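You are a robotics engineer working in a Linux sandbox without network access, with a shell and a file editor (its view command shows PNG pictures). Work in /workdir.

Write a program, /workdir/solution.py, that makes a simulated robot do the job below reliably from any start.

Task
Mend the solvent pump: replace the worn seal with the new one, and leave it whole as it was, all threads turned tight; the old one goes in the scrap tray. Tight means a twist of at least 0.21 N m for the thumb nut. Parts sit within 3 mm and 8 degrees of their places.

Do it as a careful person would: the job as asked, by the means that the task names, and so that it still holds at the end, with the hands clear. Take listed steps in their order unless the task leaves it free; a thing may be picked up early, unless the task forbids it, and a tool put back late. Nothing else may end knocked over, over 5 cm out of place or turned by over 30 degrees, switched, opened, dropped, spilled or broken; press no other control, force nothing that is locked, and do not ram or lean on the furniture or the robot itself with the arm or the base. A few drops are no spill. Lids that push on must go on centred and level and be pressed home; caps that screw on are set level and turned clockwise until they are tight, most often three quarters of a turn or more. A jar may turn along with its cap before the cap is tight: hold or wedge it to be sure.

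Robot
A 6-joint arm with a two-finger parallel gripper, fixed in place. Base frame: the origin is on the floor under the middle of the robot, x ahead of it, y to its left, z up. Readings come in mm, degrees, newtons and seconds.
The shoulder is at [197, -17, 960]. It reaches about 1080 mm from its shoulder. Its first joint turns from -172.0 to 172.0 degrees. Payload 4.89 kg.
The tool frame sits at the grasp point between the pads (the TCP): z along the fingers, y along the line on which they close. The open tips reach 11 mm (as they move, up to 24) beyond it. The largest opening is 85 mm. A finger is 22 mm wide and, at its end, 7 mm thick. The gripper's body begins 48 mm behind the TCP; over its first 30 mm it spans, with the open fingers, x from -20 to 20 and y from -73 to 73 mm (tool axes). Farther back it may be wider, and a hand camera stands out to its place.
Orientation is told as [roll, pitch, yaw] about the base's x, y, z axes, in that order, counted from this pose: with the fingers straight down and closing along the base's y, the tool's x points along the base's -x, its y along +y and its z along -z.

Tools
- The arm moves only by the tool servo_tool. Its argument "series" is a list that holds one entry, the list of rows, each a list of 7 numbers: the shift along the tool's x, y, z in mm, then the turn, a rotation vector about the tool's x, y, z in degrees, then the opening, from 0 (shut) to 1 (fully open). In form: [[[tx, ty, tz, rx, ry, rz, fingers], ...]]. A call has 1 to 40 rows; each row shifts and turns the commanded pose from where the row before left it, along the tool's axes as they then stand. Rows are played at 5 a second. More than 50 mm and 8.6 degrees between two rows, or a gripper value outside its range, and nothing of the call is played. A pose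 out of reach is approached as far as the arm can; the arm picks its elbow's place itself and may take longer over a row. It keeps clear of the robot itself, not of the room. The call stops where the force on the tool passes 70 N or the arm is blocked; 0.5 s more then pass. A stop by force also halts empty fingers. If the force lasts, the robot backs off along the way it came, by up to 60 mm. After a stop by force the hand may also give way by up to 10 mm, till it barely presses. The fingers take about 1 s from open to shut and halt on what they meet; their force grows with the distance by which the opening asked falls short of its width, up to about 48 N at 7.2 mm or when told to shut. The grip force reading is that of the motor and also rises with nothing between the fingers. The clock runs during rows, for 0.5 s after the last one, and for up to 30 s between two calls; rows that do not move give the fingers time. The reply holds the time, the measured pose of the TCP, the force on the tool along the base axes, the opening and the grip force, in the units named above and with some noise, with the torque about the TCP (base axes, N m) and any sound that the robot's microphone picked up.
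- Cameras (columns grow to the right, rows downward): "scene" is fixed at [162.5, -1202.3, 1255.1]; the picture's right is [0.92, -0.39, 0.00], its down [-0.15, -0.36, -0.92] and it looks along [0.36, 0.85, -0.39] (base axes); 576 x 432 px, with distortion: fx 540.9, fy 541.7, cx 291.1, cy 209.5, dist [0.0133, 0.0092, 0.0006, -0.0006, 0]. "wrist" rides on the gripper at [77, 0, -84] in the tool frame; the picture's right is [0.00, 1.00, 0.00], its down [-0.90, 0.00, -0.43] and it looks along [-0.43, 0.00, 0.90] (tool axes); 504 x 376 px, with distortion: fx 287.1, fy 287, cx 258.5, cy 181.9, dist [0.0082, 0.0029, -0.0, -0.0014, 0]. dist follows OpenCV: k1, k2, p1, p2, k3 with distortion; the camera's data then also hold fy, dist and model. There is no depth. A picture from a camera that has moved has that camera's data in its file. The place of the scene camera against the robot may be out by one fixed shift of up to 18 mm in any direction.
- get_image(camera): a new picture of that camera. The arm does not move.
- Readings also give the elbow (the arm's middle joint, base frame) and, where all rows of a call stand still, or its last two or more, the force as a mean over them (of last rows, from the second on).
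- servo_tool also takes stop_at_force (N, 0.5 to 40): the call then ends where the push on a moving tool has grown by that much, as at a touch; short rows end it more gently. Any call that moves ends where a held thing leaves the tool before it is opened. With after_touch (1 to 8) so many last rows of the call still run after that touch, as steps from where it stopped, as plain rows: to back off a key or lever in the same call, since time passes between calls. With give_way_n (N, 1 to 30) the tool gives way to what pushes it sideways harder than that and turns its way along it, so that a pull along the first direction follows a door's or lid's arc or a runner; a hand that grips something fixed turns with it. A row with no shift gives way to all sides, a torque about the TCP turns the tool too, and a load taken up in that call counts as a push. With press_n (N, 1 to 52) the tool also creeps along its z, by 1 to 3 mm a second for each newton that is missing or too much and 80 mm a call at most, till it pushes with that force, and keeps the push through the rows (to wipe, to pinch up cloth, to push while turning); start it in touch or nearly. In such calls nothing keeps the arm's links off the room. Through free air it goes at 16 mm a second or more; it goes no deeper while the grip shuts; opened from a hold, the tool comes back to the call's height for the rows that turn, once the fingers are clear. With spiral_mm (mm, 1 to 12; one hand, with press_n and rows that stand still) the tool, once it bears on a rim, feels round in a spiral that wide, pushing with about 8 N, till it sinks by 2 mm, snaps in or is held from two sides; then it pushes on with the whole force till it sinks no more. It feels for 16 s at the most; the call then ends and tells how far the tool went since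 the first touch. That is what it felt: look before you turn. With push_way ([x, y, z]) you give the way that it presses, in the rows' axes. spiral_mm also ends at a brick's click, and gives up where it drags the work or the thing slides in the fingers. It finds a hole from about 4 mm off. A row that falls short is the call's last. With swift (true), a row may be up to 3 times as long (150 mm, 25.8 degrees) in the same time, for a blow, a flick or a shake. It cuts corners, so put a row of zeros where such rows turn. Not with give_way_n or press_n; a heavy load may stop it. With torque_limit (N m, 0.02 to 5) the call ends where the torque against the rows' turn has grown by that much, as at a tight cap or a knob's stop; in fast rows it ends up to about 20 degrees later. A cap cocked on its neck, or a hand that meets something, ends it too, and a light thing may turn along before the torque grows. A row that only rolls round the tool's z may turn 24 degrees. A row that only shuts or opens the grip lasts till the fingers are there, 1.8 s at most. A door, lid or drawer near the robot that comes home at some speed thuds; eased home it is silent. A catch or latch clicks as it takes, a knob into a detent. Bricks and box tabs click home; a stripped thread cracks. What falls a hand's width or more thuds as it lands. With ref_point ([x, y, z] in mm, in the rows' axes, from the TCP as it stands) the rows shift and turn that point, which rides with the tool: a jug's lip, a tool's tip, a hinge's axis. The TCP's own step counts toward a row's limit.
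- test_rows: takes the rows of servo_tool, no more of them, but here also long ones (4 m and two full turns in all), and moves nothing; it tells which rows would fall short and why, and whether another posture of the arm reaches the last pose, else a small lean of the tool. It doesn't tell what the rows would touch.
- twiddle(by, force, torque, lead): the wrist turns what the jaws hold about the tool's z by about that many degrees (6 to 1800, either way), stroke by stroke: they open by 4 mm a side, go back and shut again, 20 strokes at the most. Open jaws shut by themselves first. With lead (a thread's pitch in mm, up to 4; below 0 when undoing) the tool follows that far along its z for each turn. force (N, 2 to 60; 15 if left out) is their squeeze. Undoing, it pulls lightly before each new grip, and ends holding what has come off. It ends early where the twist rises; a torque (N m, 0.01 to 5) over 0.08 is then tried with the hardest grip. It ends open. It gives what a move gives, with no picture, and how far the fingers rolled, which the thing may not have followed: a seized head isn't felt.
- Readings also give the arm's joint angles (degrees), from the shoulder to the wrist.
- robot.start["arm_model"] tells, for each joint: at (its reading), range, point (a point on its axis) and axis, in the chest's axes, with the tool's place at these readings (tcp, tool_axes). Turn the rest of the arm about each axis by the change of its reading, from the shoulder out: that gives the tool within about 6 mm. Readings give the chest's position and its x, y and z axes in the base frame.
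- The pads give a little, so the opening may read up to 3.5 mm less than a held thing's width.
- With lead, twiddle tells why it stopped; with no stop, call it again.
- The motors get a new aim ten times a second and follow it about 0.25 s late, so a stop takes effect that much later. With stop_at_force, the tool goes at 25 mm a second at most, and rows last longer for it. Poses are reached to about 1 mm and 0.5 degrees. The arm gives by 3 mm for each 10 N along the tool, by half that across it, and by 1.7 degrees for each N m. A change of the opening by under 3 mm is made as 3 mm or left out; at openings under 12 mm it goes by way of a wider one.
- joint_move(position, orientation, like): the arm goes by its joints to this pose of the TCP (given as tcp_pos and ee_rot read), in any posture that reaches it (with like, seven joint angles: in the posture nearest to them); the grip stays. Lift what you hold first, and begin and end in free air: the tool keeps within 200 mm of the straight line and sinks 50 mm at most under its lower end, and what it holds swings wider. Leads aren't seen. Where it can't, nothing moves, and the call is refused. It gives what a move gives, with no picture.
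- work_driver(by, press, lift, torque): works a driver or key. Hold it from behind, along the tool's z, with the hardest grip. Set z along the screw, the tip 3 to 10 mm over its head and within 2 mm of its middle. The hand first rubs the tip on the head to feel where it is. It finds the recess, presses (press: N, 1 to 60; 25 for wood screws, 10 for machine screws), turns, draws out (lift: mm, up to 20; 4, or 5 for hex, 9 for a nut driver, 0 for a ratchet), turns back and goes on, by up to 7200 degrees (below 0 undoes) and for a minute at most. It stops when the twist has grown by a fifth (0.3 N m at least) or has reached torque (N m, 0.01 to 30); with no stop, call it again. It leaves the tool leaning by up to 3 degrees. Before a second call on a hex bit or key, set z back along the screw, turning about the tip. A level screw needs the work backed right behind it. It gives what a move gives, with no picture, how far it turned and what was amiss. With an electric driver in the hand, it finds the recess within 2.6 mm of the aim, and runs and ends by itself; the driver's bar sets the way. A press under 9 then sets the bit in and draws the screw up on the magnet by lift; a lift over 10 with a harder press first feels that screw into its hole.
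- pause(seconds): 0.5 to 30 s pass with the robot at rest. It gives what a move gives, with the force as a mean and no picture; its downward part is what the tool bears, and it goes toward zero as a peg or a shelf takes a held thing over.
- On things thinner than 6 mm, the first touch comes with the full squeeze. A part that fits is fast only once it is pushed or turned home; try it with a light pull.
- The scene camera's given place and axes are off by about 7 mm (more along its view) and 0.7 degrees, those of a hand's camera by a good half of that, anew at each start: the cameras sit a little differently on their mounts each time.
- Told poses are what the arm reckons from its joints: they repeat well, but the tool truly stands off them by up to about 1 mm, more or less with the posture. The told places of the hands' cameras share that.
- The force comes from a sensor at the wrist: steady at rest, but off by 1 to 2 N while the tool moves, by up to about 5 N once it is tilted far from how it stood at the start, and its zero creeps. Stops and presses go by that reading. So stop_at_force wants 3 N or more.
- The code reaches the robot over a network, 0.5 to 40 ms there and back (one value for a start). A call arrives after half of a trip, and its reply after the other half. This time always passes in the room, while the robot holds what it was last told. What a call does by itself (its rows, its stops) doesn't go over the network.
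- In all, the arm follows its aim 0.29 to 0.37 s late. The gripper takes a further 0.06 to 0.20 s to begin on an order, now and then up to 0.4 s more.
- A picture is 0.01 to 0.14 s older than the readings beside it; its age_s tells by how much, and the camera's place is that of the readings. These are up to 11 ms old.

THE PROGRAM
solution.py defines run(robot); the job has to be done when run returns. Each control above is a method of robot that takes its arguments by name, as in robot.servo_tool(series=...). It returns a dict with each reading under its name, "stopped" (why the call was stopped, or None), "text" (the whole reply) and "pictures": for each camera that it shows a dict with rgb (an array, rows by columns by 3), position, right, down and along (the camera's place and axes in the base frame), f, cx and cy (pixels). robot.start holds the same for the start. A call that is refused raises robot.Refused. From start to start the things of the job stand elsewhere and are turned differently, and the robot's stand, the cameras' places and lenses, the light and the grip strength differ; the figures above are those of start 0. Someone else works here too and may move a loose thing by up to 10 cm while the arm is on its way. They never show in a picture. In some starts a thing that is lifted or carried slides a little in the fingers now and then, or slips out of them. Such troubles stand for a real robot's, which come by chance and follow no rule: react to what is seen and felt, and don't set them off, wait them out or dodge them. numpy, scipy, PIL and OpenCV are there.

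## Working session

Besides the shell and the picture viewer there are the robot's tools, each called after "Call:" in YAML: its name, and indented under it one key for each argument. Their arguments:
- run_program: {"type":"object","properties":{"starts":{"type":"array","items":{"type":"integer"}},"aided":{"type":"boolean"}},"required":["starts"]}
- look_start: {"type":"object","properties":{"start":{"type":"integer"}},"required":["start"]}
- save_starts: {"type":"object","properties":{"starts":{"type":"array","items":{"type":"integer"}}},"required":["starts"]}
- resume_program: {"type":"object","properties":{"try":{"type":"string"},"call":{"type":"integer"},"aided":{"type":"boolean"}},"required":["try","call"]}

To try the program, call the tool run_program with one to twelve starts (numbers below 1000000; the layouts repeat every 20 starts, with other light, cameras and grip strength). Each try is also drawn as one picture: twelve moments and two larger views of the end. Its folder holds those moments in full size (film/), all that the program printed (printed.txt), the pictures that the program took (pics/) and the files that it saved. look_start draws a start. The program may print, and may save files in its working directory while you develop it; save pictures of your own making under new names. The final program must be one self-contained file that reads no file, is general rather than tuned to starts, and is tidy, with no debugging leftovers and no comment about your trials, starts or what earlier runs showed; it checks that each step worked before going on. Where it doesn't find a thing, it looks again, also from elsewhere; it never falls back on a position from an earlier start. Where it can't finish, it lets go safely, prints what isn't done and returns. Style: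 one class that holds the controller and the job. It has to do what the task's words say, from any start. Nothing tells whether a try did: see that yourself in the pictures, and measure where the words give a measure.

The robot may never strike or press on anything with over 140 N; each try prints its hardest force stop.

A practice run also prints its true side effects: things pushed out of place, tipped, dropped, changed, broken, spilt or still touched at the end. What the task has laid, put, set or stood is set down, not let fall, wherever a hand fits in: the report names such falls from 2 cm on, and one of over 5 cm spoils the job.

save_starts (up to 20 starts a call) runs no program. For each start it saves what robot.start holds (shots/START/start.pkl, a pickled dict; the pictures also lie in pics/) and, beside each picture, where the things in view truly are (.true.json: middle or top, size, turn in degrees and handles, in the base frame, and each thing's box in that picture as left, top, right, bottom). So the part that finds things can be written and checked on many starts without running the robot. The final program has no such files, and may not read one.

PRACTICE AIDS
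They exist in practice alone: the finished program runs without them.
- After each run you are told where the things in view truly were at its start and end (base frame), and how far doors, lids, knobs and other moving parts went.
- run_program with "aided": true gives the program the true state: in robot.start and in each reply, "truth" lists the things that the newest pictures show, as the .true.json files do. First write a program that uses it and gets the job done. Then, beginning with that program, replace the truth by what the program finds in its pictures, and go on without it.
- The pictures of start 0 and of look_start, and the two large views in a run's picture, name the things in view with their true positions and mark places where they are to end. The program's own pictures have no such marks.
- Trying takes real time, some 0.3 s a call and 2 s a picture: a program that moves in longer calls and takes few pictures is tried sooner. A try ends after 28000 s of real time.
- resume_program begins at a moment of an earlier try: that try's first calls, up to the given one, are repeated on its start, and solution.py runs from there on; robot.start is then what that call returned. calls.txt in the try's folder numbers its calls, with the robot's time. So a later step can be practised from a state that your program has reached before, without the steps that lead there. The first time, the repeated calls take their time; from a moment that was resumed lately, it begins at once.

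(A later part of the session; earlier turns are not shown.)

```bash
cd /workdir; sed -n 900,1320p dev/src.py
```

```text
    def check_hold(self):
        """Sees how the held part lies in the fingers now, for it may have slid."""
        held, hand = self.held, self.axes() @ FINGERS_DOWN
        fit = fit_part([self.look()], held.part, self.position() + hand @ held.place, hand @ held.frame, HELD, 12, hand)
        if fit.match > 0.4:
            held.place, held.frame = (fit.place - self.position()) @ hand, hand.T @ fit.frame

    # ------------------------------------------------------------ finding the pump

    def pump_guesses(self, view):
        found = candidates(view, PUMP_PROBES, range(0, 360, 4), self.above(self.pivot, 0), 1100, 80)
        return [(score, place, heading + 180 * (abs(wrap(heading - self.polar(place)[0])) > 90))
                for score, place, heading in found]

    def swing_to(self, point, yaw):
        """Goes round the robot, high up, to a point that may lie far off."""
        (start, near), (end, far) = self.polar(self.aim), self.polar(point)
        for share in np.linspace(0, 1, int(abs(end - start) // 50) + 2)[1:]:
            waypoint = self.pivot + hand_frame(start + share * (end - start)) @ (near + share * (far - near), 0, 0)
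            self.travel(waypoint, yaw - (1 - share) * (end - start), SURVEY_HEIGHT)

    def find_pump(self):
        """Tries what looks like the pump in the scene picture, then all round the robot; gives a view of it."""
        self.set_jaws(FULL_OPENING)
        guesses = [(place - hand_frame(heading) @ (40, 0, 0), heading)
                   for _, place, heading in self.pump_guesses(self.picture("scene"))[:2]]
        guesses += [(self.pivot + hand_frame(bearing) @ (560, 0, 0), bearing) for bearing in range(-100, 101, 25)]
        for point, yaw in guesses:
            if self.polar(point)[1] > 300 and self.overreach(self.above(point, SURVEY_HEIGHT)) < 0:
                self.swing_to(point, yaw)
                view = self.picture()
                for score, place, heading in self.pump_guesses(view)[:1]:
                    if score > 0.15:
                        self.origin, self.heading = place, heading
                        return view
        raise Mishap("the pump is nowhere to be seen")

    def fit_pump(self, views):
        """Fits the pump's place and heading, and with them how the camera truly sits on the hand."""
        def draw(values):
            return [drawn(remounted(view, values[3:]), PUMP_EDGES, self.above(values, 0), hand_frame(values[2]))
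                    for view in views]

        slack = np.array([10, 10, 5, 4, 4, 4, 0.5, 0.5, 0.5])
        fits = []
        for depth, turn in product((0, -7, 7, -14, 14), (0, -3, 3, -6, 6)):
            fits.append(fit_edges(draw, np.r_[self.origin[:2], self.heading + turn, 0, 0, depth, 0, 0, 0], slack, 24))
            if fits[-1][0] > 0.8:
                break
        match, values = max(fits, key=lambda fit: fit[0])
        if match < 0.65:
            raise Mishap("the close views do not match the pump")
        self.origin, self.heading, self.mount = self.above(values, 0), values[2], values[3:]

    def measure_pump(self):
        """Finds the pump, looks at it from three sides, and feels the height of a stud."""
        views = [self.find_pump()]
        for wrist in (105, 0, -105):
            self.travel(self.origin, self.wrist_angle(self.origin, wrist))
            views.append(self.picture())
        self.fit_pump(views)
        self.opening = 0.0
        stud = self.at(0, -STUD_SPAN, STUD_TOP + 24)
        self.travel(stud, self.heading)
        self.go(stud + up(12), stop_at_force=4)
        if not self.move(stud - up(15), step=1.5, stop_at_force=4):
            raise Mishap("the stud is not where it was seen")
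        self.origin = self.origin + up(self.position()[2] - stud[2])
        self.rise()
        self.fit_pump(views)
        for part in self.parts:
            if part.on_pump:
                self.note_seated(part)

    def survey(self):
        """Maps the bench and makes sure that the new seal and the tray are there."""
        views = [self.look_from(point, yaw, SURVEY_HEIGHT) for point, yaw in self.lookouts()[:3]]
        for thing in (self.new_seal, self.tray):
            if not any(self.sight(thing, view, self.origin, 520) for view in views):
                self.find(thing)

    # ------------------------------------------------------------ handling parts on the bench

    def touchdown(self, hand):
        """Where the TCP is, from a spot on the bench, when the held part or a fingertip comes down on it."""
        points = np.vstack([outline_of(self.held.part, self.held), hand_outline(self.held.gap)]) @ hand.T
        middle = hand @ middle_of(self.held.part, self.held)
        return -np.array([middle[0], middle[1], points[:, 2].min()])

    def parking_place(self):
        """A bare spot near by, well in from the bench's edge, with room for the held part and the hand,
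        and the hand's yaw and lean for it."""
        part = self.held.part
        lean = righting_lean(self.held.frame)
        leans = {lean, -30 * np.sign(lean)}
        spots = self.origin + lattice(range(10, 241, 10), range(-360, 361, 10), 0) @ self.frame().T
        spots = spots[[self.polar(spot)[1] > 330 and self.overreach(spot) < -100 for spot in spots]]
        yaws = self.heading + np.arange(0, 360, 30)
        open_hand, shapes = hand_outline(self.held.gap + JAW_PLAY), []
        for yaw in yaws:
            footprint = lattice((-part.half_length, 0, part.half_length), (0,), 0) @ hand_frame(yaw).T
            hands = [hand_frame(yaw, each) for each in leans]
            shapes.append(np.vstack([footprint] + [self.touchdown(hand) + open_hand @ hand.T for hand in hands]))
        room = self.clearance(spots[:, None, None] + np.array(shapes), part)
        room = np.minimum(room[..., :3].min(-1) - part.radius - 45 - 25 * part.tumbled, room[..., 3:].min(-1) - 20)
        way = np.linalg.norm(spots[:, None] - [self.above(self.aim, 0), self.at(130, 0)], axis=-1).mean(1)
        cost = way[:, None] - 10 * np.minimum(room, 0) + abs(wrap(yaws - heading_of(self.aim_axes))) / 3
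        for spot, yaw in zip(*np.unravel_index(np.argsort(cost, axis=None), cost.shape)):
            if all(self.suits_arm(spots[spot] + up(part.hold), yaws[yaw], each) for each in leans):
                return spots[spot], yaws[yaw], lean
        raise Mishap(f"there is no room on the bench for the {part.name}")

    def set_down(self, spot, yaw, lean):
        """Lowers the held part until it stands, and lets go."""
        part, hand = self.held.part, hand_frame(yaw, lean)
        standing = spot + self.touchdown(hand)
        self.travel(standing, yaw, lean=lean)
        self.go(standing + up(26), step=25)
        if not self.move(standing - up(12), step=3, stop_at_force=4):
            raise Mishap(f"nothing took the weight of the {part.name}")
        if self.position()[2] > standing[2] + 10:
            self.bare &= np.linalg.norm(self.map_cells() - spot, axis=-1) > 20
            raise Mishap(f"something lies where the {part.name} was to go")
        part.place, part.frame = standing + hand @ self.held.place, hand @ self.held.frame
        part.tumbled = tilt_of(part.frame) > 5 or part.tumbled
        self.release()

    def park(self):
        """Sets the held part down on the bare bench; a bar that stands on its edge is then tipped flat."""
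        part = self.held.part
        self.set_down(*self.parking_place())
        if part is self.bar and abs(part.frame[2, 1]) > 0.7:
            self.go(self.above(self.aim, FINGER_REACH + 20), step=10)
            self.move(self.aim + 24 * self.aim_axes[:, 1], step=4, stop_at_force=10)
        self.rise()

    def grasps(self, part):
        """The ways of holding a part squarely, each with a cost that grows as it is less upright or less central."""
        middle, outline = middle_of(part, part), outline_of(part, part)
        axis = part.frame[:, 0 if part.half_length else 2]
        along = axis if tilt_of(part.frame) > 5 else part.frame[:, 0]
        heading = np.degrees(np.arctan2(along[1], along[0]))
        asides = (0, -5, 5, -10, 10) + ((-25, 25, -40, 40) if part.half_length else ())
        for turn, lean in product(range(-180, 180, 10), LEANS):
            hand = hand_frame(heading + turn, lean)
            across = (outline - middle) @ hand[:, 1]
            width = np.ptp(across)
            if 0.1 < abs(axis @ hand[:, 1]) < 0.99 or width > 70 or not self.suits_arm(middle, heading + turn, lean):
                continue
            if part.half_length:
                width = part.height if abs(part.frame[:, 2] @ hand[:, 1]) > 0.7 else 2 * part.radius
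            held = hand.T @ part.frame
            askew = 0.3 * tilt_of(held) + 0.7 * tilt_of(hand_frame(0, righting_lean(held)) @ held)
            askew *= part is not self.worn_seal
            twist = turn if part is self.bar or part is self.head else wrap(heading + turn - self.yaw_on_pump(part))
            for aside, play in product(asides, (JAW_PLAY, JAW_PLAY / 2)):
                corner = middle[2] + aside * hand[2, 0] - FINGER_WIDTH / 2 * abs(hand[2, 0])
                back = max(part.hold - part.middle, FINGER_REACH + (outline[:, 2].min() + 2.4 - corner) / hand[2, 2])
                cost = askew + 15 * bool(lean) + abs(twist) / 30 + abs(aside) + 2 * max(0.0, back - 20.5) ** 2
                yield SimpleNamespace(point=middle + hand @ (aside, (across.min() + across.max()) / 2, back),
                                      yaw=heading + turn, lean=lean, hand=hand, width=width,
                                      opening=np.ptp(across) + play, cost=cost + JAW_PLAY - play)

    def best_grasp(self, part):
        """The cheapest grasp that leaves the hand room and is not like one that has failed."""
        grasps = list(self.grasps(part))
        if not grasps:
            raise Mishap(f"the {part.name} lies where the hand cannot take it")
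        hands = np.array([grasp.point + hand_outline(grasp.opening) @ grasp.hand.T for grasp in grasps])
        room = self.clearance(hands, part).min(1)
        cost = [grasp.cost for grasp in grasps] - np.clip(room, 2, 12) - 15 * np.minimum(room, 2)
        for tried in self.tried_grasps:
            cost += 40 * (np.linalg.norm(hands - tried, axis=-1).mean(1) < 12)
        self.tried_grasps.append(hands[cost.argmin()])
        grasps[cost.argmin()].room = room[cost.argmin()]
        return grasps[cost.argmin()]

    def drag_out(self, part):
        """Draws a part that lies too near something into the open, under the tips of the shut fingers."""
        middle, top = middle_of(part, part), self.local(outline_of(part, part))[:, 2].max()
        ways = circle(1, 24)
        way = ways[self.clearance(middle + ways[:, None] * [[15], [30], [45]], part).sum(1).argmax()]
        poses = [(self.above(middle + aside * way, top + FINGER_REACH), yaw)
                 for aside in (2, 7) for yaw in range(0, 360, 15) if abs(self.wrist_angle(middle, yaw)) < 150]
        hands = np.array([point + hand_outline(0) @ hand_frame(yaw).T for point, yaw in poses])
        point, yaw = poses[self.clearance(hands, part).min(1).clip(max=4).argmax()]
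        self.opening, part.tumbled = 0.0, True
        self.travel(point, yaw)
        if self.descend(point - up(6)) and self.position()[2] < point[2] + 5:
            self.move(self.position() - up(3))
            self.move(self.aim + 45 * way, step=4, stop_at_force=20)
        self.rise()

    def pick_up(self, part):
        """Takes a loose part; a standing one is looked at once more just before the fingers go down round it."""
        if part.tumbled:
            self.examine(part)
        else:
            self.find(part)
        grasp = self.best_grasp(part)
        if grasp.room < LEAST_ROOM[(len(self.tried_grasps) - 1) % len(LEAST_ROOM)]:
            self.drag_out(part)
            raise Mishap(f"the {part.name} lay too near something to be taken")
        point, yaw, back = grasp.point, grasp.yaw, grasp.hand[:, 2]
        self.opening = grasp.opening
        self.travel(point + back * (part.height + 35), yaw, lean=grasp.lean)
        if self.descend(point + back * (part.height + 35)):
            raise Mishap(f"the hand met something over the {part.name}")
        if not part.tumbled:
            place, heading = part.place, heading_of(part.frame)
            if not self.sight(part, self.look(), place, 10):
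                part.tumbled = len(self.tried_grasps) > 2
                raise Mishap(f"the {part.name} is no longer where it was")
            point, yaw = point + part.place - place, yaw + heading_of(part.frame) - heading
        self.go(point + back * (part.height + 12), yaw, stop_at_force=6)
        if self.move(point, step=5, stop_at_force=6) and np.linalg.norm(self.position() - point) > 5:
            raise Mishap(f"the fingers met something on their way to the {part.name}")
        self.grip(part, grasp.width)
        self.tried_grasps = []
        part.tumbled = tilt_of(self.held.frame) > 5 or abs(self.held.place[0]) > 14

    def take(self, part):
        """Gets a part into the hand, from its seat or from wherever it lies."""
        if part.tumbled and self.is_seated(part):
            self.note_seated(part)
        if part.on_pump:
            self.pull_off(part)
        else:
            self.pick_up(part)

    def take_upright(self, part):
        """Takes a part; a tumbled one is laid down anew, each time more upright, until it stands."""
        for _ in range(ATTEMPTS):
            self.take(part)
            if not part.tumbled:
                return
            self.park()
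        raise Mishap(f"the {part.name} will not stand upright")

    # ------------------------------------------------------------ taking the pump apart

    def stroke(self, nut, height, angle, pull=0.0, **options):
        """Lets go of a nut, winds the wrist back, grips it again at a height and turns it; tells if it was stopped."""
        self.opening = 2 * nut.radius + 12
        rows = [self.row(), self.row((self.seat_of(nut) + up(height) - self.aim) @ self.aim_axes)]
        self.servo(rows + self.roll_rows(-np.sign(angle) * STROKE / 2 - self.now["joint angles"][-1]) + [self.row()])
        self.opening = 2 * nut.radius - nut.squeeze
        rows = [self.row()] + self.roll_rows(angle, PITCH) + [self.row(up(-pull)), self.row()]
        stopped = self.servo(rows, **options)
        self.check_grip(nut, 2 * nut.radius - 0.5)
        return stopped

    def unscrew(self, nut):
        """Turns a nut anticlockwise, stroke by stroke, until it follows a light pull."""
        for count in range(12):
            height = nut.hold + min(THREAD_LENGTH, count * PITCH * STROKE / 360)
            self.stroke(nut, height, -STROKE, pull=4.0)
            if self.position()[2] - self.seat_of(nut)[2] - height > 3.5:
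                nut.place = self.position() - up(nut.hold)
                return
            self.servo([self.row(up(4.0))])
        raise Mishap(f"the {nut.name} does not come off its stud")

    def reach_for(self, part, yaw):
        """Brings the open fingers down round a part that sits on the pump."""
        point = self.seat_of(part) + up(part.hold)
        self.rise()
        self.opening = 2 * part.radius + JAW_PLAY
        self.travel(point, yaw)
        self.go(point + up(min(part.height, 30) + 14))
        self.go(point, step=5, stop_at_force=6)

    def pull_off(self, part):
        self.reach_for(part, self.yaw_on_pump(part))
        if part.side:
            self.unscrew(part)
        self.grip(part, 2 * part.radius)

    def take_off(self, part):
        """Moves a part from the pump to the bench; one that has had a fall is left to be examined there once more."""
        fallen = part.tumbled
        self.look_from(self.at(40, 0), self.heading, SURVEY_HEIGHT)
        self.take(part)
        self.park()
        part.tumbled = part.tumbled or fallen

    def in_tray(self, seal):
        """Whether a view from one side or another shows the seal inside the tray."""
        for turn in (0, -90):
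            view = self.look_from(self.tray.place, self.heading + turn, TRAVEL_HEIGHT + 30)
            if self.sight(self.tray, view, self.tray.place, 130):
                floor = self.tray.place + lattice(range(-44, 45, 2), range(-30, 31, 2), 10) @ self.tray.frame.T
                disc = np.vstack([circle(radius, 12) for radius in (7, 10)])
                covered = sample(view.colours[seal.colour], project(view, floor[:, None] + disc)).mean(1)
                if covered.max() > 0.5:
                    seal.place = floor[covered.argmax()] - up(6)
                    return True
        return False

    def scrap(self, seal):
        if seal.tumbled and self.in_tray(seal):
            return
        self.find(self.tray)
        self.take(seal)
        bearing = self.polar(self.tray.place)[0]
        lean = np.degrees(np.arcsin(np.clip(self.overreach(self.above(self.tray.place)) / WRIST_LENGTH, 0, 0.5)))
        self.set_down(self.tray.place + up(4), bearing if lean else self.heading, lean)
        seal.tumbled = True
        if not self.in_tray(seal):
            raise Mishap(f"the {seal.name} is not in the tray")

    # ------------------------------------------------------------ putting it together

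    def insert(self, seat):
        """Lowers the held part on to its seat, feeling round for the hole wherever it catches."""
        part = self.held.part
        yaw = self.yaw_on_pump(part)
        home = seat - hand_frame(yaw) @ self.held.place
        self.travel(home, yaw)
        self.go(home + up(self.origin[2] + part.entry + 10 - seat[2]), yaw, step=20)
        for _ in range(4):
            stopped = self.move(home - up(10), yaw, step=2, stop_at_force=5)
            if stopped and self.position()[2] < home[2] + 7:
                return
            if not stopped:
                break
            self.servo([self.row()] * 3, press_n=8, spiral_mm=4)
            home[:2] = self.position()[:2]
        raise Mishap(f"the {part.name} does not go on")

    def run_down(self, nut):
        """Turns a nut that rests on its thread clockwise until it meets the bar."""
        for count in range(12):
            height = nut.hold + max(0.0, THREAD_LENGTH - count * PITCH * STROKE / 360)
            if self.stroke(nut, height, STROKE, torque_limit=0.15):
                self.set_jaws(2 * nut.radius + JAW_PLAY)
                return
        raise Mishap(f"the {nut.name} does not run down its thread")

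    def put_on(self, part):
        self.take_upright(part)
        self.insert(self.seat_of(part) + up(THREAD_LENGTH if part.side else 0))
        self.note_seated(part)
        self.release()
        if part.side:
            self.run_down(part)
        if not self.is_seated(part):
            raise Mishap(f"the {part.name} does not sit right")

    def tighten(self, nut):
        """With the hardest grip, turns a nut on in small steps until it holds against the twist."""
        self.reach_for(nut, self.wrist_angle(self.seat_of(nut), -60))
        resting, tight_steps = self.now["wrist_torque"][2], 0
        self.set_jaws(12)
        self.check_grip(nut, 2 * nut.radius - 0.5)
        for _ in range(60):
            self.servo(self.roll_rows(3.0) + [self.row()])
            tight_steps += self.now["wrist_torque"][2] - resting > TIGHT
            if tight_steps == 3:
                self.set_jaws(2 * nut.radius + JAW_PLAY)
                return
        raise Mishap(f"the {nut.name} does not get tight")

    # ------------------------------------------------------------ the job

    def recover(self):
        """Gets back to an empty hand, clear of everything."""
        if self.held:
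            self.check_hold()
            self.park()
        elif self.aim[2] < self.origin[2] + TRAVEL_HEIGHT - 3:
            if self.opening < self.now["finger_gap"] - 2:
                self.set_jaws(self.now["finger_gap"] + JAW_PLAY)
            self.rise()

    def let_go(self):
        """As a last resort, lowers a held part until it rests on whatever is under it, and opens the fingers."""
        if self.held:
            self.move(self.above(self.aim, FINGER_REACH), step=4, stop_at_force=4)
            self.release()

    def withdraw(self):
        self.travel(self.aim, heading_of(self.aim_axes), SURVEY_HEIGHT)

    def persist(self, action, *things):
        """Tries a step until it works, clearing up after each mishap; tells whether it did."""
        for _ in range(ATTEMPTS):
            try:
                self.recover()
                action(*things)
                return True
            except (Mishap, self.robot.Refused) as mishap:
                print(f"Setback: {mishap}.")
        return False

    def mend(self):
        steps = [("find the pump", self.measure_pump), ("find the new seal and the scrap tray", self.survey)]
        steps += [(f"take off the {part.name}", self.take_off, part) for part in (*self.nuts, self.bar, self.head)]
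        steps += [("put the worn seal in the scrap tray", self.scrap, self.worn_seal)]
        steps += [(f"put on the {part.name}", self.put_on, part)
                  for part in (self.new_seal, self.head, self.bar, *self.nuts)]
        steps += [(f"tighten the {nut.name}", self.tighten, nut) for nut in self.nuts]
        while steps and self.persist(*steps[0][1:]):
            steps.pop(0)
        if not self.persist(self.withdraw):
            with suppress(Mishap, self.robot.Refused):
                self.let_go()
                self.withdraw()
        print("Not done: " + "; ".join(step[0] for step in steps) + "." if steps else "The pump is mended.")


def run(robot):
    PumpMender(robot).mend()
```

```bash
cd /workdir; cat dev/aid.py; cat dev/lab3.py; cat dev/lg.sh
```

```text
# ======================= dev harness (not part of the final program)
import json, traceback
_log = open('log.txt', 'w')
_meta = open('meta.jsonl', 'w')
_fits = open('fits.jsonl', 'w')
def L(*a): _log.write(' '.join(map(str, a)) + '\n'); _log.flush()
def r1(x): return np.round(np.array(x, float), 1).tolist()
NAMES = ('thumb nut', 'clamp bar', 'pump head', 'new seal', 'worn seal', 'scrap tray')
class Proxy:
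    def __init__(s, robot): s._r = robot; s.n = 0; s.start = robot.start; s.Refused = robot.Refused; s.truth = []; s.job = None; s.pics = []
    def __getattr__(s, name):
        def call(**k):
            r = getattr(s._r, name)(**k); s.n += 1
            if name == 'get_image':
                s.truth = [t for t in r.get('truth', []) if t['name'] in NAMES]
                j = s.job; s.pics.append((s.n, s.truth))
                _meta.write(json.dumps(dict(n=s.n, cam=k['camera'], mount=list(j.mount), origin=list(j.origin), heading=float(j.heading), held=j.held and j.held.part.name,
                    tcp=j.now['tcp_pos'], rot=j.now['ee_rot'], gap=j.now['finger_gap'], step=j.step, truth=s.truth)) + '\n'); _meta.flush()
                L(f'#{s.n} PIC', ' '.join(f"{t['name'].replace(' ','_')}{[int(c) for c in t['centre']]}y{t['yaw']:.0f}t{t['tilt']}" for t in s.truth))
            else:
                o = {a: b for a, b in k.items() if a != 'series'}
                L(f'#{s.n}', name[:5], len(k['series'][0]) if 'series' in k else '', o or '', 't', r['time_s'], r['tcp_pos'], r['ee_rot'], 'j6', r['joint angles'][-1], 'F', r.get('mean force', r['force']), 'Tz', r['wrist_torque'][2], 'gap', r['finger_gap'], r['grasp_force'], (r['stopped'] or '')[:110],
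                  *[l for l in r['text'].splitlines() if any(w in l.lower() for w in ('sound', 'thud', 'click', 'crack', 'microphone', 'spiral', 'sank'))][:2])
            return r
        return call
class Dev(PumpMender):
    step = ''
    def persist(self, action, *things):
        self.step = action.__name__ + ' ' + ' '.join(t.name for t in things); L('=====', self.step)
        return super().persist(action, *things)
    def fit_pump(self, views):
        super().fit_pump(views); L('PUMP', r1(self.origin), round(self.heading, 2), np.round(self.mount, 2))
    def sight(self, part, view, around, reach):
        ok = super().sight(part, view, around, reach)
        T = [np.array(t['centre'][:2]) for t in self.robot.truth if t['name'] in part.name]
        e = min((part.place[:2] - t for t in T), key=np.linalg.norm) if ok and T else None
        L('SIGHT', part.name, 'reach', reach, ok, r1(part.place) if ok else '', round(heading_of(part.frame), 1), 'err', r1(e) if e is not None else None)
        return ok
    def check_hold(self):
        o = self.held.place; super().check_hold(); L('HELD', self.held.part.name, r1(self.held.place), 'was', r1(o))
    def go(self, point, yaw=None, step=40.0, poses=None, **k):
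        if poses: L('CARRY', self.held.part.name, 'to', [int(c) for c in self.local(point)], [int(p[2] - self.origin[2] + self.held.place[2]) for p, _ in poses])
        return super().go(point, yaw, step, poses, **k)
    def best_grasp(self, part):
        g = super().best_grasp(part); L('GRASP', part.name, 'off', r1((g.point - middle_of(part, part)) @ g.hand), 'yaw', round(g.yaw), 'lean', g.lean, 'w', r1(g.width), 'cost', r1(g.cost),
            'room', r1(self.clearance(g.point + hand_outline(g.opening) @ g.hand.T, part).min())); return g
    def drag_out(self, part):
        L('DRAG', part.name, r1(self.local(part.place))); super().drag_out(part)
    def parking_place(self):
        g = super().parking_place(); L('PARK', self.held.part.name, r1(self.local(g[0])), round(g[1]), g[2]); return g
    def is_seated(self, part):
        ok = super().is_seated(part); L('SEATED', part.name, ok); return ok
    def in_tray(self, part):
        ok = super().in_tray(part); L('INTRAY', ok); return ok
    def best_fit(self, part, around, reach, height, least):
        n0, prior = len(self.robot.pics), part.frame.tolist()
        f = super().best_fit(part, around, reach, height, least)
        P = self.robot.pics[n0:]
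        T = [t for _, tr in P[::-1] for t in tr if t['name'] in part.name]
        if part.side:
            other = [o for o in self.nuts if o is not part][0]
            T = [t for t in T if np.linalg.norm(np.array(t['centre']) - middle_of(other, other)) > 9]
        t = T[0] if T else None
        err = r1(np.linalg.norm(f.place + f.frame @ up(31 if 'head' in part.name else part.height / 2) - t['centre'])) if f and t else None
        L('FIT', part.name, 'reach', reach, f and ('R' if f.slack == LYING else 'f', r1(self.local(f.place)), 'tilt', round(tilt_of(f.frame)), 'match', round(float(f.match), 2)), 'true tilt', t and t['tilt'], 'err', err)
        _fits.write(json.dumps(dict(name=part.name, pics=[n for n, _ in P], around=list(around), reach=reach, height=height, t=t, prior=prior,
            state={p.name: (list(p.place), p.frame.tolist(), getattr(p, 'on_pump')) for p in (*self.parts, self.tray)})) + '\n'); _fits.flush()
        return f
_print = print
def print(*a): _print(*a); L('PRINT', *a)
def run(robot):
    p = Proxy(robot); job = Dev(p); p.job = job
    try: job.mend()
    except Exception: L(traceback.format_exc()); raise
    L('END t', job.now['time_s'])

class Lab(Dev):
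    """Practice only: lets parts go at random moments of ordinary carries, so that the recovery gets exercised."""
    rng = None; count = 0
    def servo(self, rows, **options):
        if self.rng is None:
            self.rng = np.random.default_rng(int(self.robot.start['pictures']['wrist']['rgb'].astype(int).sum()))
        moving = len(rows) > 5
        if self.held and moving and not options and not self.lean and self.count < 6 and self.rng.random() < min(0.5, 0.022 * len(rows)):
            self.count += 1
            k = self.rng.integers(0, len(rows) - 2); held, self.held = self.held, None
            super().servo(rows[:k] + [r[:6] + [(held.gap + 8) / 85] for r in rows[k:k + 3]])
            self.opening = held.gap + 8
            part = held.part
            part.on_pump, part.tumbled, part.place = False, True, self.above(self.position(), 0)
            L('TOSS', part.name, r1(self.local(self.position())))
            raise Mishap('let go for practice')
        return super().servo(rows, **options)
Dev = Lab
#!/bin/bash
# lg.sh run [from-pattern]: the decisions of a run
sed -n "/${2:-=====}/,\$p" /workdir/runs/$1/log.txt | grep -E "^(=====|PRINT|TOSS|FIT|GRASP|PARK|SEATED|INTRAY|HELD|DRAG|SIGHT.*False|END|Trace)" | cut -c1-150
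```

```bash
cd /workdir; ls runs | tail -15; d=$(ls -d runs/025*433*); sed -n '/===== take_off right/,/===== take_off clamp/p' $d/log.txt | cut -c1-220 | head -70
```

```text
024_start409
024_start410
024_start411
025_start420
025_start421
025_start423
025_start425
025_start426
025_start428
025_start432
025_start433
025_start435
025_start436
025_start437
025_start439
===== take_off right thumb nut
#21 servo 5  t 35.7 [654.2, -350.5, 1079.6] [-0.2, -0.2, 0.1] j6 -41.8 F [-0.2, 0.2, -0.4] Tz -0.01 gap 85.1 0.0 
#22 PIC new_seal[780, -220, 746]y68t0 pump_head[615, -350, 831]y-90t0 clamp_bar[615, -350, 846]y-90t0 thumb_nut[615, -303, 860]y-90t0 thumb_nut[615, -397, 860]y-90t0 scrap_tray[649, -544, 752]y-130t0
#23 servo 5  t 37.5 [614.3, -398.0, 934.8] [-0.2, -0.2, 0.1] j6 -47.1 F [0.0, 0.0, 0.3] Tz 0.01 gap 42.6 0.0 
#24 servo 2  t 38.6 [614.6, -397.8, 908.3] [-0.2, -0.2, 0.1] j6 -47.1 F [-0.1, 0.2, 0.4] Tz 0.02 gap 42.6 0.1 
#25 servo 7 {'stop_at_force': 6} t 40.7 [615.1, -398.2, 879.5] [-0.2, -0.2, 0.1] j6 -47.1 F [-0.1, 0.2, 0.2] Tz 0.02 gap 42.6 0.1 
#26 servo 13  t 44.0 [615.1, -398.1, 879.4] [0.2, 0.3, 146.7] j6 166.4 F [-0.4, 0.9, 0.0] Tz 0.02 gap 39.5 0.0 
#27 servo 18  t 48.7 [615.3, -397.6, 880.5] [0.1, 0.1, 118.8] j6 -165.8 F [-0.2, 0.5, -11.5] Tz -0.02 gap 28.1 20.3 
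#28 servo 1  t 49.6 [615.3, -397.6, 880.5] [0.0, 0.1, 118.8] j6 -165.7 F [-1.5, 0.9, -4.4] Tz -0.01 gap 28.1 20.5 
#29 servo 18  t 54.7 [615.1, -398.4, 881.0] [0.3, 0.1, 147.0] j6 166.1 F [0.0, 0.0, -0.7] Tz -0.01 gap 39.9 0.2 
#30 servo 18  t 59.6 [615.3, -397.9, 882.0] [-0.1, 0.3, 119.1] j6 -166.0 F [0.9, 0.0, -11.1] Tz 0.01 gap 28.1 20.8 
#31 servo 1  t 60.5 [615.2, -397.9, 882.0] [-0.1, 0.4, 119.0] j6 -166.0 F [2.4, 1.4, -3.9] Tz 0.0 gap 28.1 20.4 
#32 servo 18  t 65.8 [614.8, -397.9, 882.2] [0.2, 0.0, 147.2] j6 165.8 F [0.1, 0.4, -0.4] Tz -0.01 gap 39.9 0.0 
#33 servo 18  t 70.5 [614.6, -397.4, 883.4] [0.0, 0.2, 118.9] j6 -165.9 F [-0.1, -0.5, -11.5] Tz -0.01 gap 27.7 17.7 
#34 servo 1  t 71.4 [614.6, -397.4, 883.4] [-0.1, 0.2, 118.9] j6 -165.8 F [-1.0, 0.6, -4.5] Tz 0.0 gap 27.7 17.6 
#35 servo 18  t 76.5 [614.6, -397.6, 883.7] [0.4, 0.2, 147.3] j6 165.9 F [0.3, 0.1, -0.3] Tz 0.01 gap 39.9 0.1 
#36 servo 18  t 81.2 [614.9, -397.6, 886.8] [-0.1, 0.3, 119.2] j6 -166.1 F [-0.5, 0.4, -9.2] Tz -0.04 gap 27.4 16.8 
#37 servo 1  t 82.8 [614.9, -397.6, 886.9] [-0.1, 0.3, 119.2] j6 -166.1 F [-0.58, 0.65, -9.46] Tz -0.01 gap 27.4 20.3 
PARK right thumb nut [110.0, -90.0, 0.0] 120 0
#38 servo 6 {'stop_at_force': 20} t 84.9 [614.7, -397.8, 905.4] [0.1, 0.5, 119.2] j6 -166.1 F [0.3, -0.1, -0.7] Tz -0.03 gap 12.5 0.0 stopped in row 5: the held thing left the tool; the commanded pose is now the measured
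PRINT Setback: the right thumb nut slipped out of the fingers.
#39 servo 2  t 86.0 [614.6, -397.5, 935.7] [-0.2, 0.1, 119.2] j6 -166.2 F [-0.1, -0.1, -0.7] Tz -0.02 gap 21.7 0.0 
#40 servo 16  t 89.9 [654.4, -351.0, 1081.4] [-0.1, -0.2, -0.2] j6 -41.6 F [-0.3, 0.3, -0.9] Tz -0.01 gap 84.7 0.1 
#41 PIC new_seal[780, -220, 746]y68t0 pump_head[615, -350, 831]y-90t0 clamp_bar[615, -350, 846]y-90t0 thumb_nut[615, -303, 860]y-90t0 thumb_nut[615, -397, 863]y164t0 scrap_tray[649, -544, 752]y-130t0
#42 servo 6  t 91.9 [584.3, -397.5, 936.0] [0.0, -0.2, -0.2] j6 -48.8 F [-0.1, -0.2, 0.0] Tz 0.03 gap 84.7 0.0 
#43 PIC new_seal[780, -220, 746]y68t0 pump_head[615, -350, 831]y-90t0 clamp_bar[615, -350, 846]y-90t0 thumb_nut[615, -303, 860]y-90t0 thumb_nut[615, -397, 863]y164t0 scrap_tray[649, -544, 752]y-130t0
#44 servo 13  t 95.3 [614.4, -367.6, 935.9] [0.0, -0.1, -90.2] j6 45.0 F [-0.1, -0.3, -0.2] Tz -0.02 gap 84.7 0.0 
#45 PIC new_seal[780, -220, 746]y68t0 pump_head[615, -350, 831]y-90t0 clamp_bar[615, -350, 846]y-90t0 thumb_nut[615, -303, 860]y-90t0 thumb_nut[615, -397, 863]y164t0 scrap_tray[649, -544, 752]y-130t0
SEATED right thumb nut False
#46 pause  {'seconds': 2} t 98.0 [614.3, -367.7, 935.9] [0.0, -0.1, -90.1] j6 45.0 F [0.0, -0.3, -0.12] Tz -0.01 gap 84.7 0.1 
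#47 servo 10  t 100.7 [677.7, -377.1, 1006.0] [0.2, 0.1, -161.6] j6 119.6 F [0.1, -0.2, -0.1] Tz -0.03 gap 84.7 0.1 
#48 PIC new_seal[780, -220, 746]y68t0 pump_head[615, -350, 831]y-90t0 clamp_bar[615, -350, 846]y-90t0 thumb_nut[615, -303, 860]y-90t0 thumb_nut[615, -397, 863]y164t0 scrap_tray[649, -544, 752]y-130t0
#49 servo 16  t 104.6 [569.4, -349.4, 1006.2] [-0.1, -0.1, -46.6] j6 -0.3 F [0.7, 0.1, -0.2] Tz -0.01 gap 84.7 0.1 
#50 PIC new_seal[780, -220, 746]y68t0 pump_head[615, -350, 831]y-90t0 clamp_bar[615, -350, 846]y-90t0 thumb_nut[615, -303, 860]y-90t0 thumb_nut[615, -397, 863]y164t0 scrap_tray[649, -544, 752]y-130t0
#51 servo 16  t 108.6 [590.8, -459.3, 1005.9] [0.2, -0.2, 68.2] j6 -120.1 F [0.3, 0.3, -0.5] Tz 0.01 gap 84.7 0.0 
#52 PIC new_seal[780, -220, 746]y68t0 pump_head[615, -350, 831]y-90t0 clamp_bar[615, -350, 846]y-90t0 thumb_nut[615, -303, 860]y-90t0 thumb_nut[615, -397, 863]y164t0 scrap_tray[649, -544, 752]y-130t0
FIT right thumb nut reach 220 ('f', [0.5, -47.8, 114.7], 'tilt', 3, 'match', 0.98) true tilt 0 err 0.9
#53 servo 3  t 114.9 [595.5, -446.1, 950.7] [0.2, -0.1, 68.1] j6 -119.0 F [0.0, 0.1, 0.1] Tz 0.01 gap 84.7 0.1 
#54 PIC new_seal[780, -220, 746]y68t0 pump_head[615, -350, 831]y-90t0 clamp_bar[615, -350, 846]y-90t0 thumb_nut[615, -303, 860]y-90t0 thumb_nut[615, -397, 863]y164t0 scrap_tray[649, -544, 752]y-130t0
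#55 servo 16  t 118.8 [579.3, -359.2, 951.0] [0.0, 0.0, -46.6] j6 -0.3 F [-0.1, -0.2, -0.2] Tz -0.01 gap 84.7 0.1 
#56 PIC new_seal[780, -220, 746]y68t0 pump_head[615, -350, 831]y-90t0 clamp_bar[615, -350, 846]y-90t0 thumb_nut[615, -303, 860]y-90t0 thumb_nut[615, -397, 863]y164t0 scrap_tray[649, -544, 752]y-130t0
#57 servo 16  t 122.8 [664.6, -380.5, 950.9] [-0.1, 0.0, -161.9] j6 118.9 F [-0.1, 0.6, -0.4] Tz -0.01 gap 84.7 0.0 
#58 PIC new_seal[780, -220, 746]y68t0 pump_head[615, -350, 831]y-90t0 clamp_bar[615, -350, 846]y-90t0 thumb_nut[615, -303, 860]y-90t0 thumb_nut[615, -397, 863]y164t0 scrap_tray[649, -544, 752]y-130t0
FIT right thumb nut reach 40 ('f', [0.1, -47.3, 115.4], 'tilt', 1, 'match', 0.92) true tilt 0 err 0.8
GRASP right thumb nut off [-0.0, -0.0, 17.0] yaw -86 lean 0 w 27.5 cost 3.9 room 12.1
#59 servo 11  t 131.1 [615.5, -397.3, 936.1] [0.1, 0.1, -85.8] j6 38.9 F [0.2, 0.5, -0.3] Tz -0.02 gap 41.4 0.0 
#60 servo 2  t 132.2 [614.3, -397.6, 933.1] [0.1, 0.1, -85.9] j6 38.8 F [0.0, 0.0, -0.5] Tz 0.0 gap 41.4 0.0 
#61 servo 2 {'stop_at_force': 6} t 134.0 [614.4, -397.5, 910.1] [0.1, 0.1, -85.9] j6 38.8 F [-0.3, 0.1, -0.4] Tz 0.02 gap 41.4 0.0 
#62 servo 7 {'stop_at_force': 6} t 136.1 [614.4, -397.6, 883.0] [0.1, 0.1, -85.9] j6 38.9 F [-0.4, 0.2, -0.4] Tz 0.02 gap 41.4 0.1 
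#63 servo 1  t 138.1 [614.8, -397.6, 883.1] [0.1, 0.1, -85.9] j6 38.9 F [0.51, 0.03, -0.25] Tz 0.0 gap 27.7 20.7 
PARK right thumb nut [110.0, -90.0, 0.0] 300 0
#64 servo 7 {'stop_at_force': 20} t 140.2 [614.3, -397.6, 906.6] [0.2, 0.0, -85.9] j6 38.8 F [0.1, 0.1, -0.4] Tz 0.0 gap 20.9 0.0 stopped in row 7: the held thing left the tool; the commanded pose is now the measured one
PRINT Setback: the right thumb nut slipped out of the fingers.
#65 servo 2  t 141.3 [614.3, -397.6, 935.4] [0.1, 0.1, -85.9] j6 38.8 F [-0.4, 0.3, -1.0] Tz -0.04 gap 20.9 0.0 
#66 servo 12  t 144.4 [654.3, -350.4, 1081.1] [-0.2, -0.2, -0.1] j6 -41.6 F [-0.1, 0.1, -0.3] Tz -0.01 gap 85.1 0.1 
#67 PIC new_seal[780, -220, 746]y68t0 pump_head[615, -350, 831]y-90t0 clamp_bar[615, -350, 846]y-90t0 thumb_nut[615, -303, 860]y-90t0 thumb_nut[615, -397, 863]y170t0 scrap_tray[649, -544, 752]y-130t0
#68 servo 6  t 146.4 [584.4, -397.2, 935.8] [-0.1, -0.1, -0.2] j6 -48.7 F [0.2, 0.4, 0.2] Tz 0.02 gap 85.1 0.0 
#69 PIC new_seal[780, -220, 746]y68t0 pump_head[615, -350, 831]y-90t0 clamp_bar[615, -350, 846]y-90t0 thumb_nut[615, -303, 860]y-90t0 thumb_nut[615, -397, 863]y170t0 scrap_tray[649, -544, 752]y-130t0
#70 servo 13  t 149.8 [614.9, -367.6, 935.7] [-0.1, 0.1, -90.3] j6 45.1 F [-0.2, 0.0, -0.3] Tz 0.01 gap 85.1 0.1 
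#71 PIC new_seal[780, -220, 746]y68t0 pump_head[615, -350, 831]y-90t0 clamp_bar[615, -350, 846]y-90t0 thumb_nut[615, -303, 860]y-90t0 thumb_nut[615, -397, 863]y170t0 scrap_tray[649, -544, 752]y-130t0
SEATED right thumb nut False
#72 pause  {'seconds': 2} t 152.5 [614.9, -367.6, 935.8] [-0.1, 0.1, -90.2] j6 45.1 F [-0.09, 0.12, -0.41] Tz 0.0 gap 85.1 0.1 
#73 servo 10  t 155.2 [677.6, -377.1, 1005.2] [0.0, -0.2, -161.7] j6 119.7 F [-0.1, 0.3, -0.8] Tz -0.01 gap 85.1 0.0 
#74 PIC new_seal[780, -220, 746]y68t0 pump_head[615, -350, 831]y-90t0 clamp_bar[615, -350, 846]y-90t0 thumb_nut[615, -303, 860]y-90t0 thumb_nut[615, -397, 863]y170t0 scrap_tray[649, -544, 752]y-130t0
#75 servo 16  t 159.1 [569.6, -349.1, 1005.4] [-0.2, 0.1, -47.0] j6 0.2 F [0.2, 0.1, -0.6] Tz -0.01 gap 85.1 0.2 
#76 PIC new_seal[780, -220, 746]y68t0 pump_head[615, -350, 831]y-90t0 clamp_bar[615, -350, 846]y-90t0 thumb_nut[615, -303, 860]y-90t0 thumb_nut[615, -397, 863]y170t0 scrap_tray[649, -544, 752]y-130t0
#77 servo 16  t 163.1 [590.4, -458.6, 1005.7] [0.1, -0.1, 68.0] j6 -119.9 F [-0.4, 0.6, -0.2] Tz 0.0 gap 85.1 0.0 
#78 PIC new_seal[780, -220, 746]y68t0 pump_head[615, -350, 831]y-90t0 clamp_bar[615, -350, 846]y-90t0 thumb_nut[615, -303, 860]y-90t0 thumb_nut[615, -397, 863]y170t0 scrap_tray[649, -544, 752]y-130t0
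FIT right thumb nut reach 220 ('f', [0.9, -48.5, 114.9], 'tilt', 5, 'match', 0.93) true tilt 0 err 1.3
#79 servo 3  t 169.0 [595.8, -446.3, 951.1] [0.1, -0.1, 67.9] j6 -118.8 F [0.0, -0.1, -0.6] Tz 0.01 gap 85.1 0.0 
```

```bash
cd /workdir; bash dev/lg.sh 025_start426 | head -90; echo; bash dev/lg.sh 025_start420 | head -90
```

```text
===== measure_pump 
===== survey 
===== take_off right thumb nut
PARK right thumb nut [20.0, 160.0, 0.0] 120 0
TOSS right thumb nut [53.1, 72.7, 125.9]
PRINT Setback: let go for practice.
SEATED right thumb nut False
FIT right thumb nut reach 220 ('R', [132.3, -61.3, 15.0], 'tilt', 180, 'match', 0.73) true tilt 180 err 1.2
FIT right thumb nut reach 40 ('R', [132.6, -61.4, 15.0], 'tilt', 180, 'match', 0.71) true tilt 180 err 1.3
GRASP right thumb nut off [-10.0, -0.0, 20.8] yaw -98 lean -45 w 27.4 cost 139.0 room 14.2
PARK right thumb nut [60.0, 240.0, 0.0] 330 35
TOSS right thumb nut [123.3, -39.2, 104.4]
PRINT Setback: let go for practice.
SEATED right thumb nut False
FIT right thumb nut reach 220 ('R', [113.3, -167.3, -0.0], 'tilt', 0, 'match', 0.96) true tilt 0 err 1.1
FIT right thumb nut reach 40 ('R', [113.7, -167.7, 0.0], 'tilt', 0, 'match', 0.92) true tilt 0 err 1.2
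GRASP right thumb nut off [0.0, 0.0, 17.0] yaw -80 lean 0 w 27.4 cost 2.7 room 10.9
PRINT Setback: the fingers met something on their way to the right thumb nut.
SEATED right thumb nut False
FIT right thumb nut reach 220 ('R', [113.3, -167.7, 0.0], 'tilt', 0, 'match', 0.89) true tilt 0 err 0.9
FIT right thumb nut reach 40 ('R', [113.4, -167.7, 0.0], 'tilt', 0, 'match', 0.89) true tilt 0 err 0.9
GRASP right thumb nut off [0.0, 0.0, 17.0] yaw 102 lean 0 w 27.4 cost 3.4 room 10.8
PRINT Setback: the fingers met something on their way to the right thumb nut.
SEATED right thumb nut False
FIT right thumb nut reach 220 ('R', [113.2, -167.7, -0.0], 'tilt', 0, 'match', 0.91) true tilt 0 err 0.9
FIT right thumb nut reach 40 ('R', [113.6, -167.6, 0.0], 'tilt', 0, 'match', 0.92) true tilt 0 err 1.1
GRASP right thumb nut off [-0.0, 0.0, 17.0] yaw 300 lean 0 w 27.4 cost 2.0 room 5.5
PRINT Setback: the fingers met something on their way to the right thumb nut.
SEATED right thumb nut False
FIT right thumb nut reach 220 ('R', [113.4, -167.6, -0.0], 'tilt', 0, 'match', 0.92) true tilt 0 err 1.0
FIT right thumb nut reach 40 ('R', [113.4, -167.8, -0.0], 'tilt', 0, 'match', 0.96) true tilt 0 err 0.9
GRASP right thumb nut off [0.0, 0.0, 17.0] yaw 83 lean 0 w 27.4 cost 2.8 room 7.3
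PRINT Setback: the fingers met something on their way to the right thumb nut.
SEATED right thumb nut False
FIT right thumb nut reach 220 ('R', [113.2, -167.6, -0.0], 'tilt', 0, 'match', 0.9) true tilt 0 err 0.9
FIT right thumb nut reach 40 ('R', [113.7, -167.7, 0.0], 'tilt', 0, 'match', 0.89) true tilt 0 err 1.2
GRASP right thumb nut off [0.0, -0.0, 17.0] yaw -102 lean 0 w 27.4 cost 3.4 room 5.4
PRINT Setback: the fingers met something on their way to the right thumb nut.
SEATED right thumb nut False
FIT right thumb nut reach 220 ('R', [113.4, -167.8, 0.0], 'tilt', 0, 'match', 0.93) true tilt 0 err 0.9
FIT right thumb nut reach 40 ('R', [113.6, -167.7, 0.0], 'tilt', 0, 'match', 0.92) true tilt 0 err 1.1
GRASP right thumb nut off [5.0, -0.0, 17.0] yaw 11 lean 0 w 27.4 cost 5.4 room 5.4
PARK right thumb nut [140.0, -80.0, 0.0] 0 0
===== take_off left thumb nut
PARK left thumb nut [20.0, 160.0, 0.0] 120 0
TOSS left thumb nut [36.2, 118.6, 105.8]
PRINT Setback: let go for practice.
SEATED left thumb nut False
FIT left thumb nut reach 220 ('R', [97.3, 94.9, -0.0], 'tilt', 0, 'match', 0.94) true tilt 0 err 0.7
FIT left thumb nut reach 40 ('R', [97.6, 95.0, 0.0], 'tilt', 0, 'match', 0.95) true tilt 0 err 0.7
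GRASP left thumb nut off [0.0, 0.0, 17.0] yaw 72 lean 0 w 27.4 cost 2.4 room 13.7
PARK left thumb nut [20.0, 160.0, 0.0] 30 0
===== take_off clamp bar
PARK clamp bar [60.0, 240.0, 0.0] 330 0
===== take_off pump head
PARK pump head [100.0, 80.0, 0.0] 270 0
===== scrap worn seal
INTRAY True
===== put_on new seal
GRASP new seal off [0.0, 0.0, 20.0] yaw -90 lean 0 w 24.0 cost 0.0 room 17.1
SEATED new seal True
===== put_on pump head
GRASP pump head off [0.0, 0.0, 20.0] yaw -90 lean 0 w 44.1 cost 0.1 room 11.0
SEATED pump head True
===== put_on clamp bar
GRASP clamp bar off [0.0, 0.0, 20.0] yaw -30 lean 0 w 28.0 cost 0.0 room 30.9
SEATED clamp bar True
===== put_on right thumb nut
SEATED right thumb nut False
FIT right thumb nut reach 220 ('R', [140.5, -79.6, -0.0], 'tilt', 0, 'match', 0.93) true tilt 0 err 1.1
FIT right thumb nut reach 40 ('R', [140.8, -79.6, 0.0], 'tilt', 0, 'match', 0.94) true tilt 0 err 1.3
GRASP right thumb nut off [0.0, 0.0, 17.0] yaw -4 lean 0 w 27.4 cost 0.1 room 15.5
SEATED right thumb nut True
===== put_on left thumb nut
SEATED left thumb nut False
FIT left thumb nut reach 220 ('R', [20.3, 160.3, 0.0], 'tilt', 0, 'match', 0.93) true tilt 0 err 0.9
FIT left thumb nut reach 40 ('R', [20.4, 160.2, 0.0], 'tilt', 0, 'match', 0.92) true tilt 0 err 0.8
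GRASP left thumb nut off [0.0, 0.0, 17.0] yaw 0 lean 0 w 27.4 cost 0.0 room 28.1
TOSS left thumb nut [47.2, 89.8, 100.5]
PRINT Setback: let go for practice.
SEATED left thumb nut False
FIT left thumb nut reach 220 ('R', [35.1, 124.7, -0.0], 'tilt', 0, 'match', 0.95) true tilt 0 err 0.9
FIT left thumb nut reach 40 ('R', [34.8, 124.9, 0.0], 'tilt', 0, 'match', 0.96) true tilt 0 err 0.8
GRASP left thumb nut off [0.0, 0.0, 17.0] yaw -74 lean 0 w 27.4 cost 2.5 room 12.7
SEATED left thumb nut True
===== tighten right thumb nut
===== tighten left thumb nut
===== withdraw 
PRINT The pump is mended.
END t 1335.8

===== measure_pump 
===== survey 
===== take_off right thumb nut
PARK right thumb nut [70.0, -140.0, 0.0] 450 0
===== take_off left thumb nut
PARK left thumb nut [70.0, 140.0, 0.0] 480 0
===== take_off clamp bar
PARK clamp bar [70.0, 250.0, 0.0] 690 0
TOSS clamp bar [63.7, 47.1, 121.1]
PRINT Setback: let go for practice.
SEATED clamp bar False
FIT clamp bar reach 220 ('f', [55.9, 51.6, 47.1], 'tilt', 87, 'match', 0.93) true tilt 87 err 1.0
FIT clamp bar reach 40 ('f', [67.8, 51.0, 48.0], 'tilt', 92, 'match', 0.97) true tilt 87 err 1.4
GRASP clamp bar off [-40.0, -0.0, 20.0] yaw -97 lean 0 w 12.0 cost 132.3 room 7.7
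PRINT Setback: the fingers did not close on the clamp bar.
SEATED clamp bar False
FIT clamp bar reach 220 ('f', [68.0, 50.7, 47.8], 'tilt', 93, 'match', 0.91) true tilt 87 err 1.0
FIT clamp bar reach 40 ('f', [68.0, 51.1, 48.1], 'tilt', 93, 'match', 0.93) true tilt 87 err 1.5
GRASP clamp bar off [-25.0, -0.0, 20.0] yaw -97 lean 0 w 12.0 cost 124.6 room 1.5
DRAG clamp bar [68.0, 51.1, 48.1]
PRINT Setback: the clamp bar lay too near something to be taken.
SEATED clamp bar False
FIT clamp bar reach 220 ('f', [67.8, 50.6, 48.0], 'tilt', 93, 'match', 0.92) true tilt 87 err 1.2
FIT clamp bar reach 40 ('f', [68.0, 50.9, 47.9], 'tilt', 93, 'match', 0.94) true tilt 87 err 1.2
GRASP clamp bar off [40.0, 0.0, 20.0] yaw -277 lean 0 w 12.0 cost 138.6 room 7.6
PRINT Setback: the fingers did not close on the clamp bar.
SEATED clamp bar False
FIT clamp bar reach 220 ('f', [66.1, 51.1, 48.1], 'tilt', 92, 'match', 0.96) true tilt 88 err 1.8
FIT clamp bar reach 40 ('f', [66.4, 51.4, 47.8], 'tilt', 92, 'match', 0.94) true tilt 88 err 1.4
GRASP clamp bar off [0.0, 0.0, 20.0] yaw -95 lean 0 w 12.0 cost 91.5 room -0.9
PRINT Setback: the fingers met something on their way to the clamp bar.
SEATED clamp bar False
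FIT clamp bar reach 220 ('f', [66.3, 51.3, 47.6], 'tilt', 92, 'match', 0.94) true tilt 88 err 1.3
FIT clamp bar reach 40 ('f', [66.3, 51.6, 47.6], 'tilt', 92, 'match', 0.93) true tilt 88 err 1.3
GRASP clamp bar off [25.0, 0.0, 20.0] yaw -95 lean 35 w 12.0 cost 132.1 room 6.2
PARK clamp bar [70.0, 280.0, 0.0] 540 0
TOSS clamp bar [50.9, 185.4, 70.0]
PRINT Setback: let go for practice.
SEATED clamp bar False
FIT clamp bar reach 220 ('R', [60.6, 201.3, -0.0], 'tilt', 0, 'match', 1.0) true tilt 0 err 0.7
FIT clamp bar reach 40 ('R', [60.7, 201.1, 0.0], 'tilt', 0, 'match', 0.99) true tilt 0 err 0.6
GRASP clamp bar off [-0.0, -0.0, 20.0] yaw -129 lean 0 w 28.0 cost 0.0 room 15.9
PARK clamp bar [90.0, 260.0, 0.0] 570 0
TOSS clamp bar [78.0, 236.1, 56.5]
PRINT Setback: let go for practice.
SEATED clamp bar False
FIT clamp bar reach 220 ('R', [67.0, 201.2, 0.0], 'tilt', 0, 'match', 1.0) true tilt 0 err 0.5
FIT clamp bar reach 40 ('R', [67.1, 201.3, 0.0], 'tilt', 0, 'match', 0.95) true tilt 0 err 0.6
GRASP clamp bar off [-0.0, -0.0, 20.0] yaw -130 lean 0 w 28.0 cost 0.0 room 16.3
PARK clamp bar [90.0, 260.0, 0.0] 570 0
===== take_off pump head
PARK pump head [100.0, -80.0, 0.0] 630 0
TOSS pump head [99.5, -80.8, 85.7]
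PRINT Setback: let go for practice.
SEATED pump head False
FIT pump head reach 220 ('R', [127.9, -209.8, 22.0], 'tilt', 90, 'match', 0.73) true tilt 90 err 0.7
FIT pump head reach 40 ('R', [128.8, -209.7, 22.0], 'tilt', 90, 'match', 0.66) true tilt 90 err 0.5
GRASP pump head off [0.0, 0.0, 20.0] yaw -116 lean 0 w 44.0 cost 64.5 room 7.5
PARK pump head [100.0, -80.0, 0.0] 600 -45
===== scrap worn seal
TOSS worn seal [63.0, -18.0, 109.7]
PRINT Setback: let go for practice.
INTRAY False
SEATED worn seal False
FIT worn seal reach 220 ('R', [108.4, 65.3, -0.0], 'tilt', 0, 'match', 1.0) true tilt 0 err 0.9
FIT worn seal reach 40 ('R', [108.6, 65.3, 0.0], 'tilt', 0, 'match', 1.0) true tilt 0 err 0.8
GRASP worn seal off [0.0, 0.0, 20.0] yaw 271 lean 0 w 24.0 cost 0.0 room 15.4
TOSS worn seal [85.6, -289.0, 65.4]
PRINT Setback: let go for practice.
INTRAY False
SEATED worn seal False
FIT worn seal reach 220 ('R', [88.7, -242.4, 0.0], 'tilt', 0, 'match', 0.99) true tilt 0 err 1.0
FIT worn seal reach 40 ('R', [88.8, -242.2, 0.0], 'tilt', 0, 'match', 0.98) true tilt 0 err 0.9
GRASP worn seal off [0.0, -0.0, 20.0] yaw 276 lean 0 w 24.0 cost 0.2 room 11.5
INTRAY True
===== put_on new seal
GRASP new seal off [0.0, 0.0, 20.0] yaw -90 lean 0 w 24.0 cost 0.0 room 29.7
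SEATED new seal True
===== put_on pump head
SEATED pump head False
FIT pump head reach 220 ('R', [104.1, -82.8, 22.0], 'tilt', 90, 'match', 0.81) true tilt 90 err 0.8
FIT pump head reach 40 ('R', [104.2, -82.8, 22.0], 'tilt', 90, 'match', 0.72) true tilt 90 err 0.8
GRASP pump head off [0.0, 0.0, 20.0] yaw -125 lean 0 w 44.0 cost 64.5 room 7.9
PARK pump head [100.0, -80.0, 0.0] 600 -45
SEATED pump head False
FIT pump head reach 220 ('R', [101.2, -78.2, 22.0], 'tilt', 90, 'match', 0.82) true tilt 90 err 0.6
FIT pump head reach 40 ('R', [101.4, -78.1, 22.0], 'tilt', 90, 'match', 0.69) true tilt 90 err 0.5
GRASP pump head off [0.0, 0.0, 20.0] yaw -119 lean 0 w 44.0 cost 64.5 room 5.7
PARK pump head [10.0, -210.0, 0.0] 570 -45
SEATED pump head False
```

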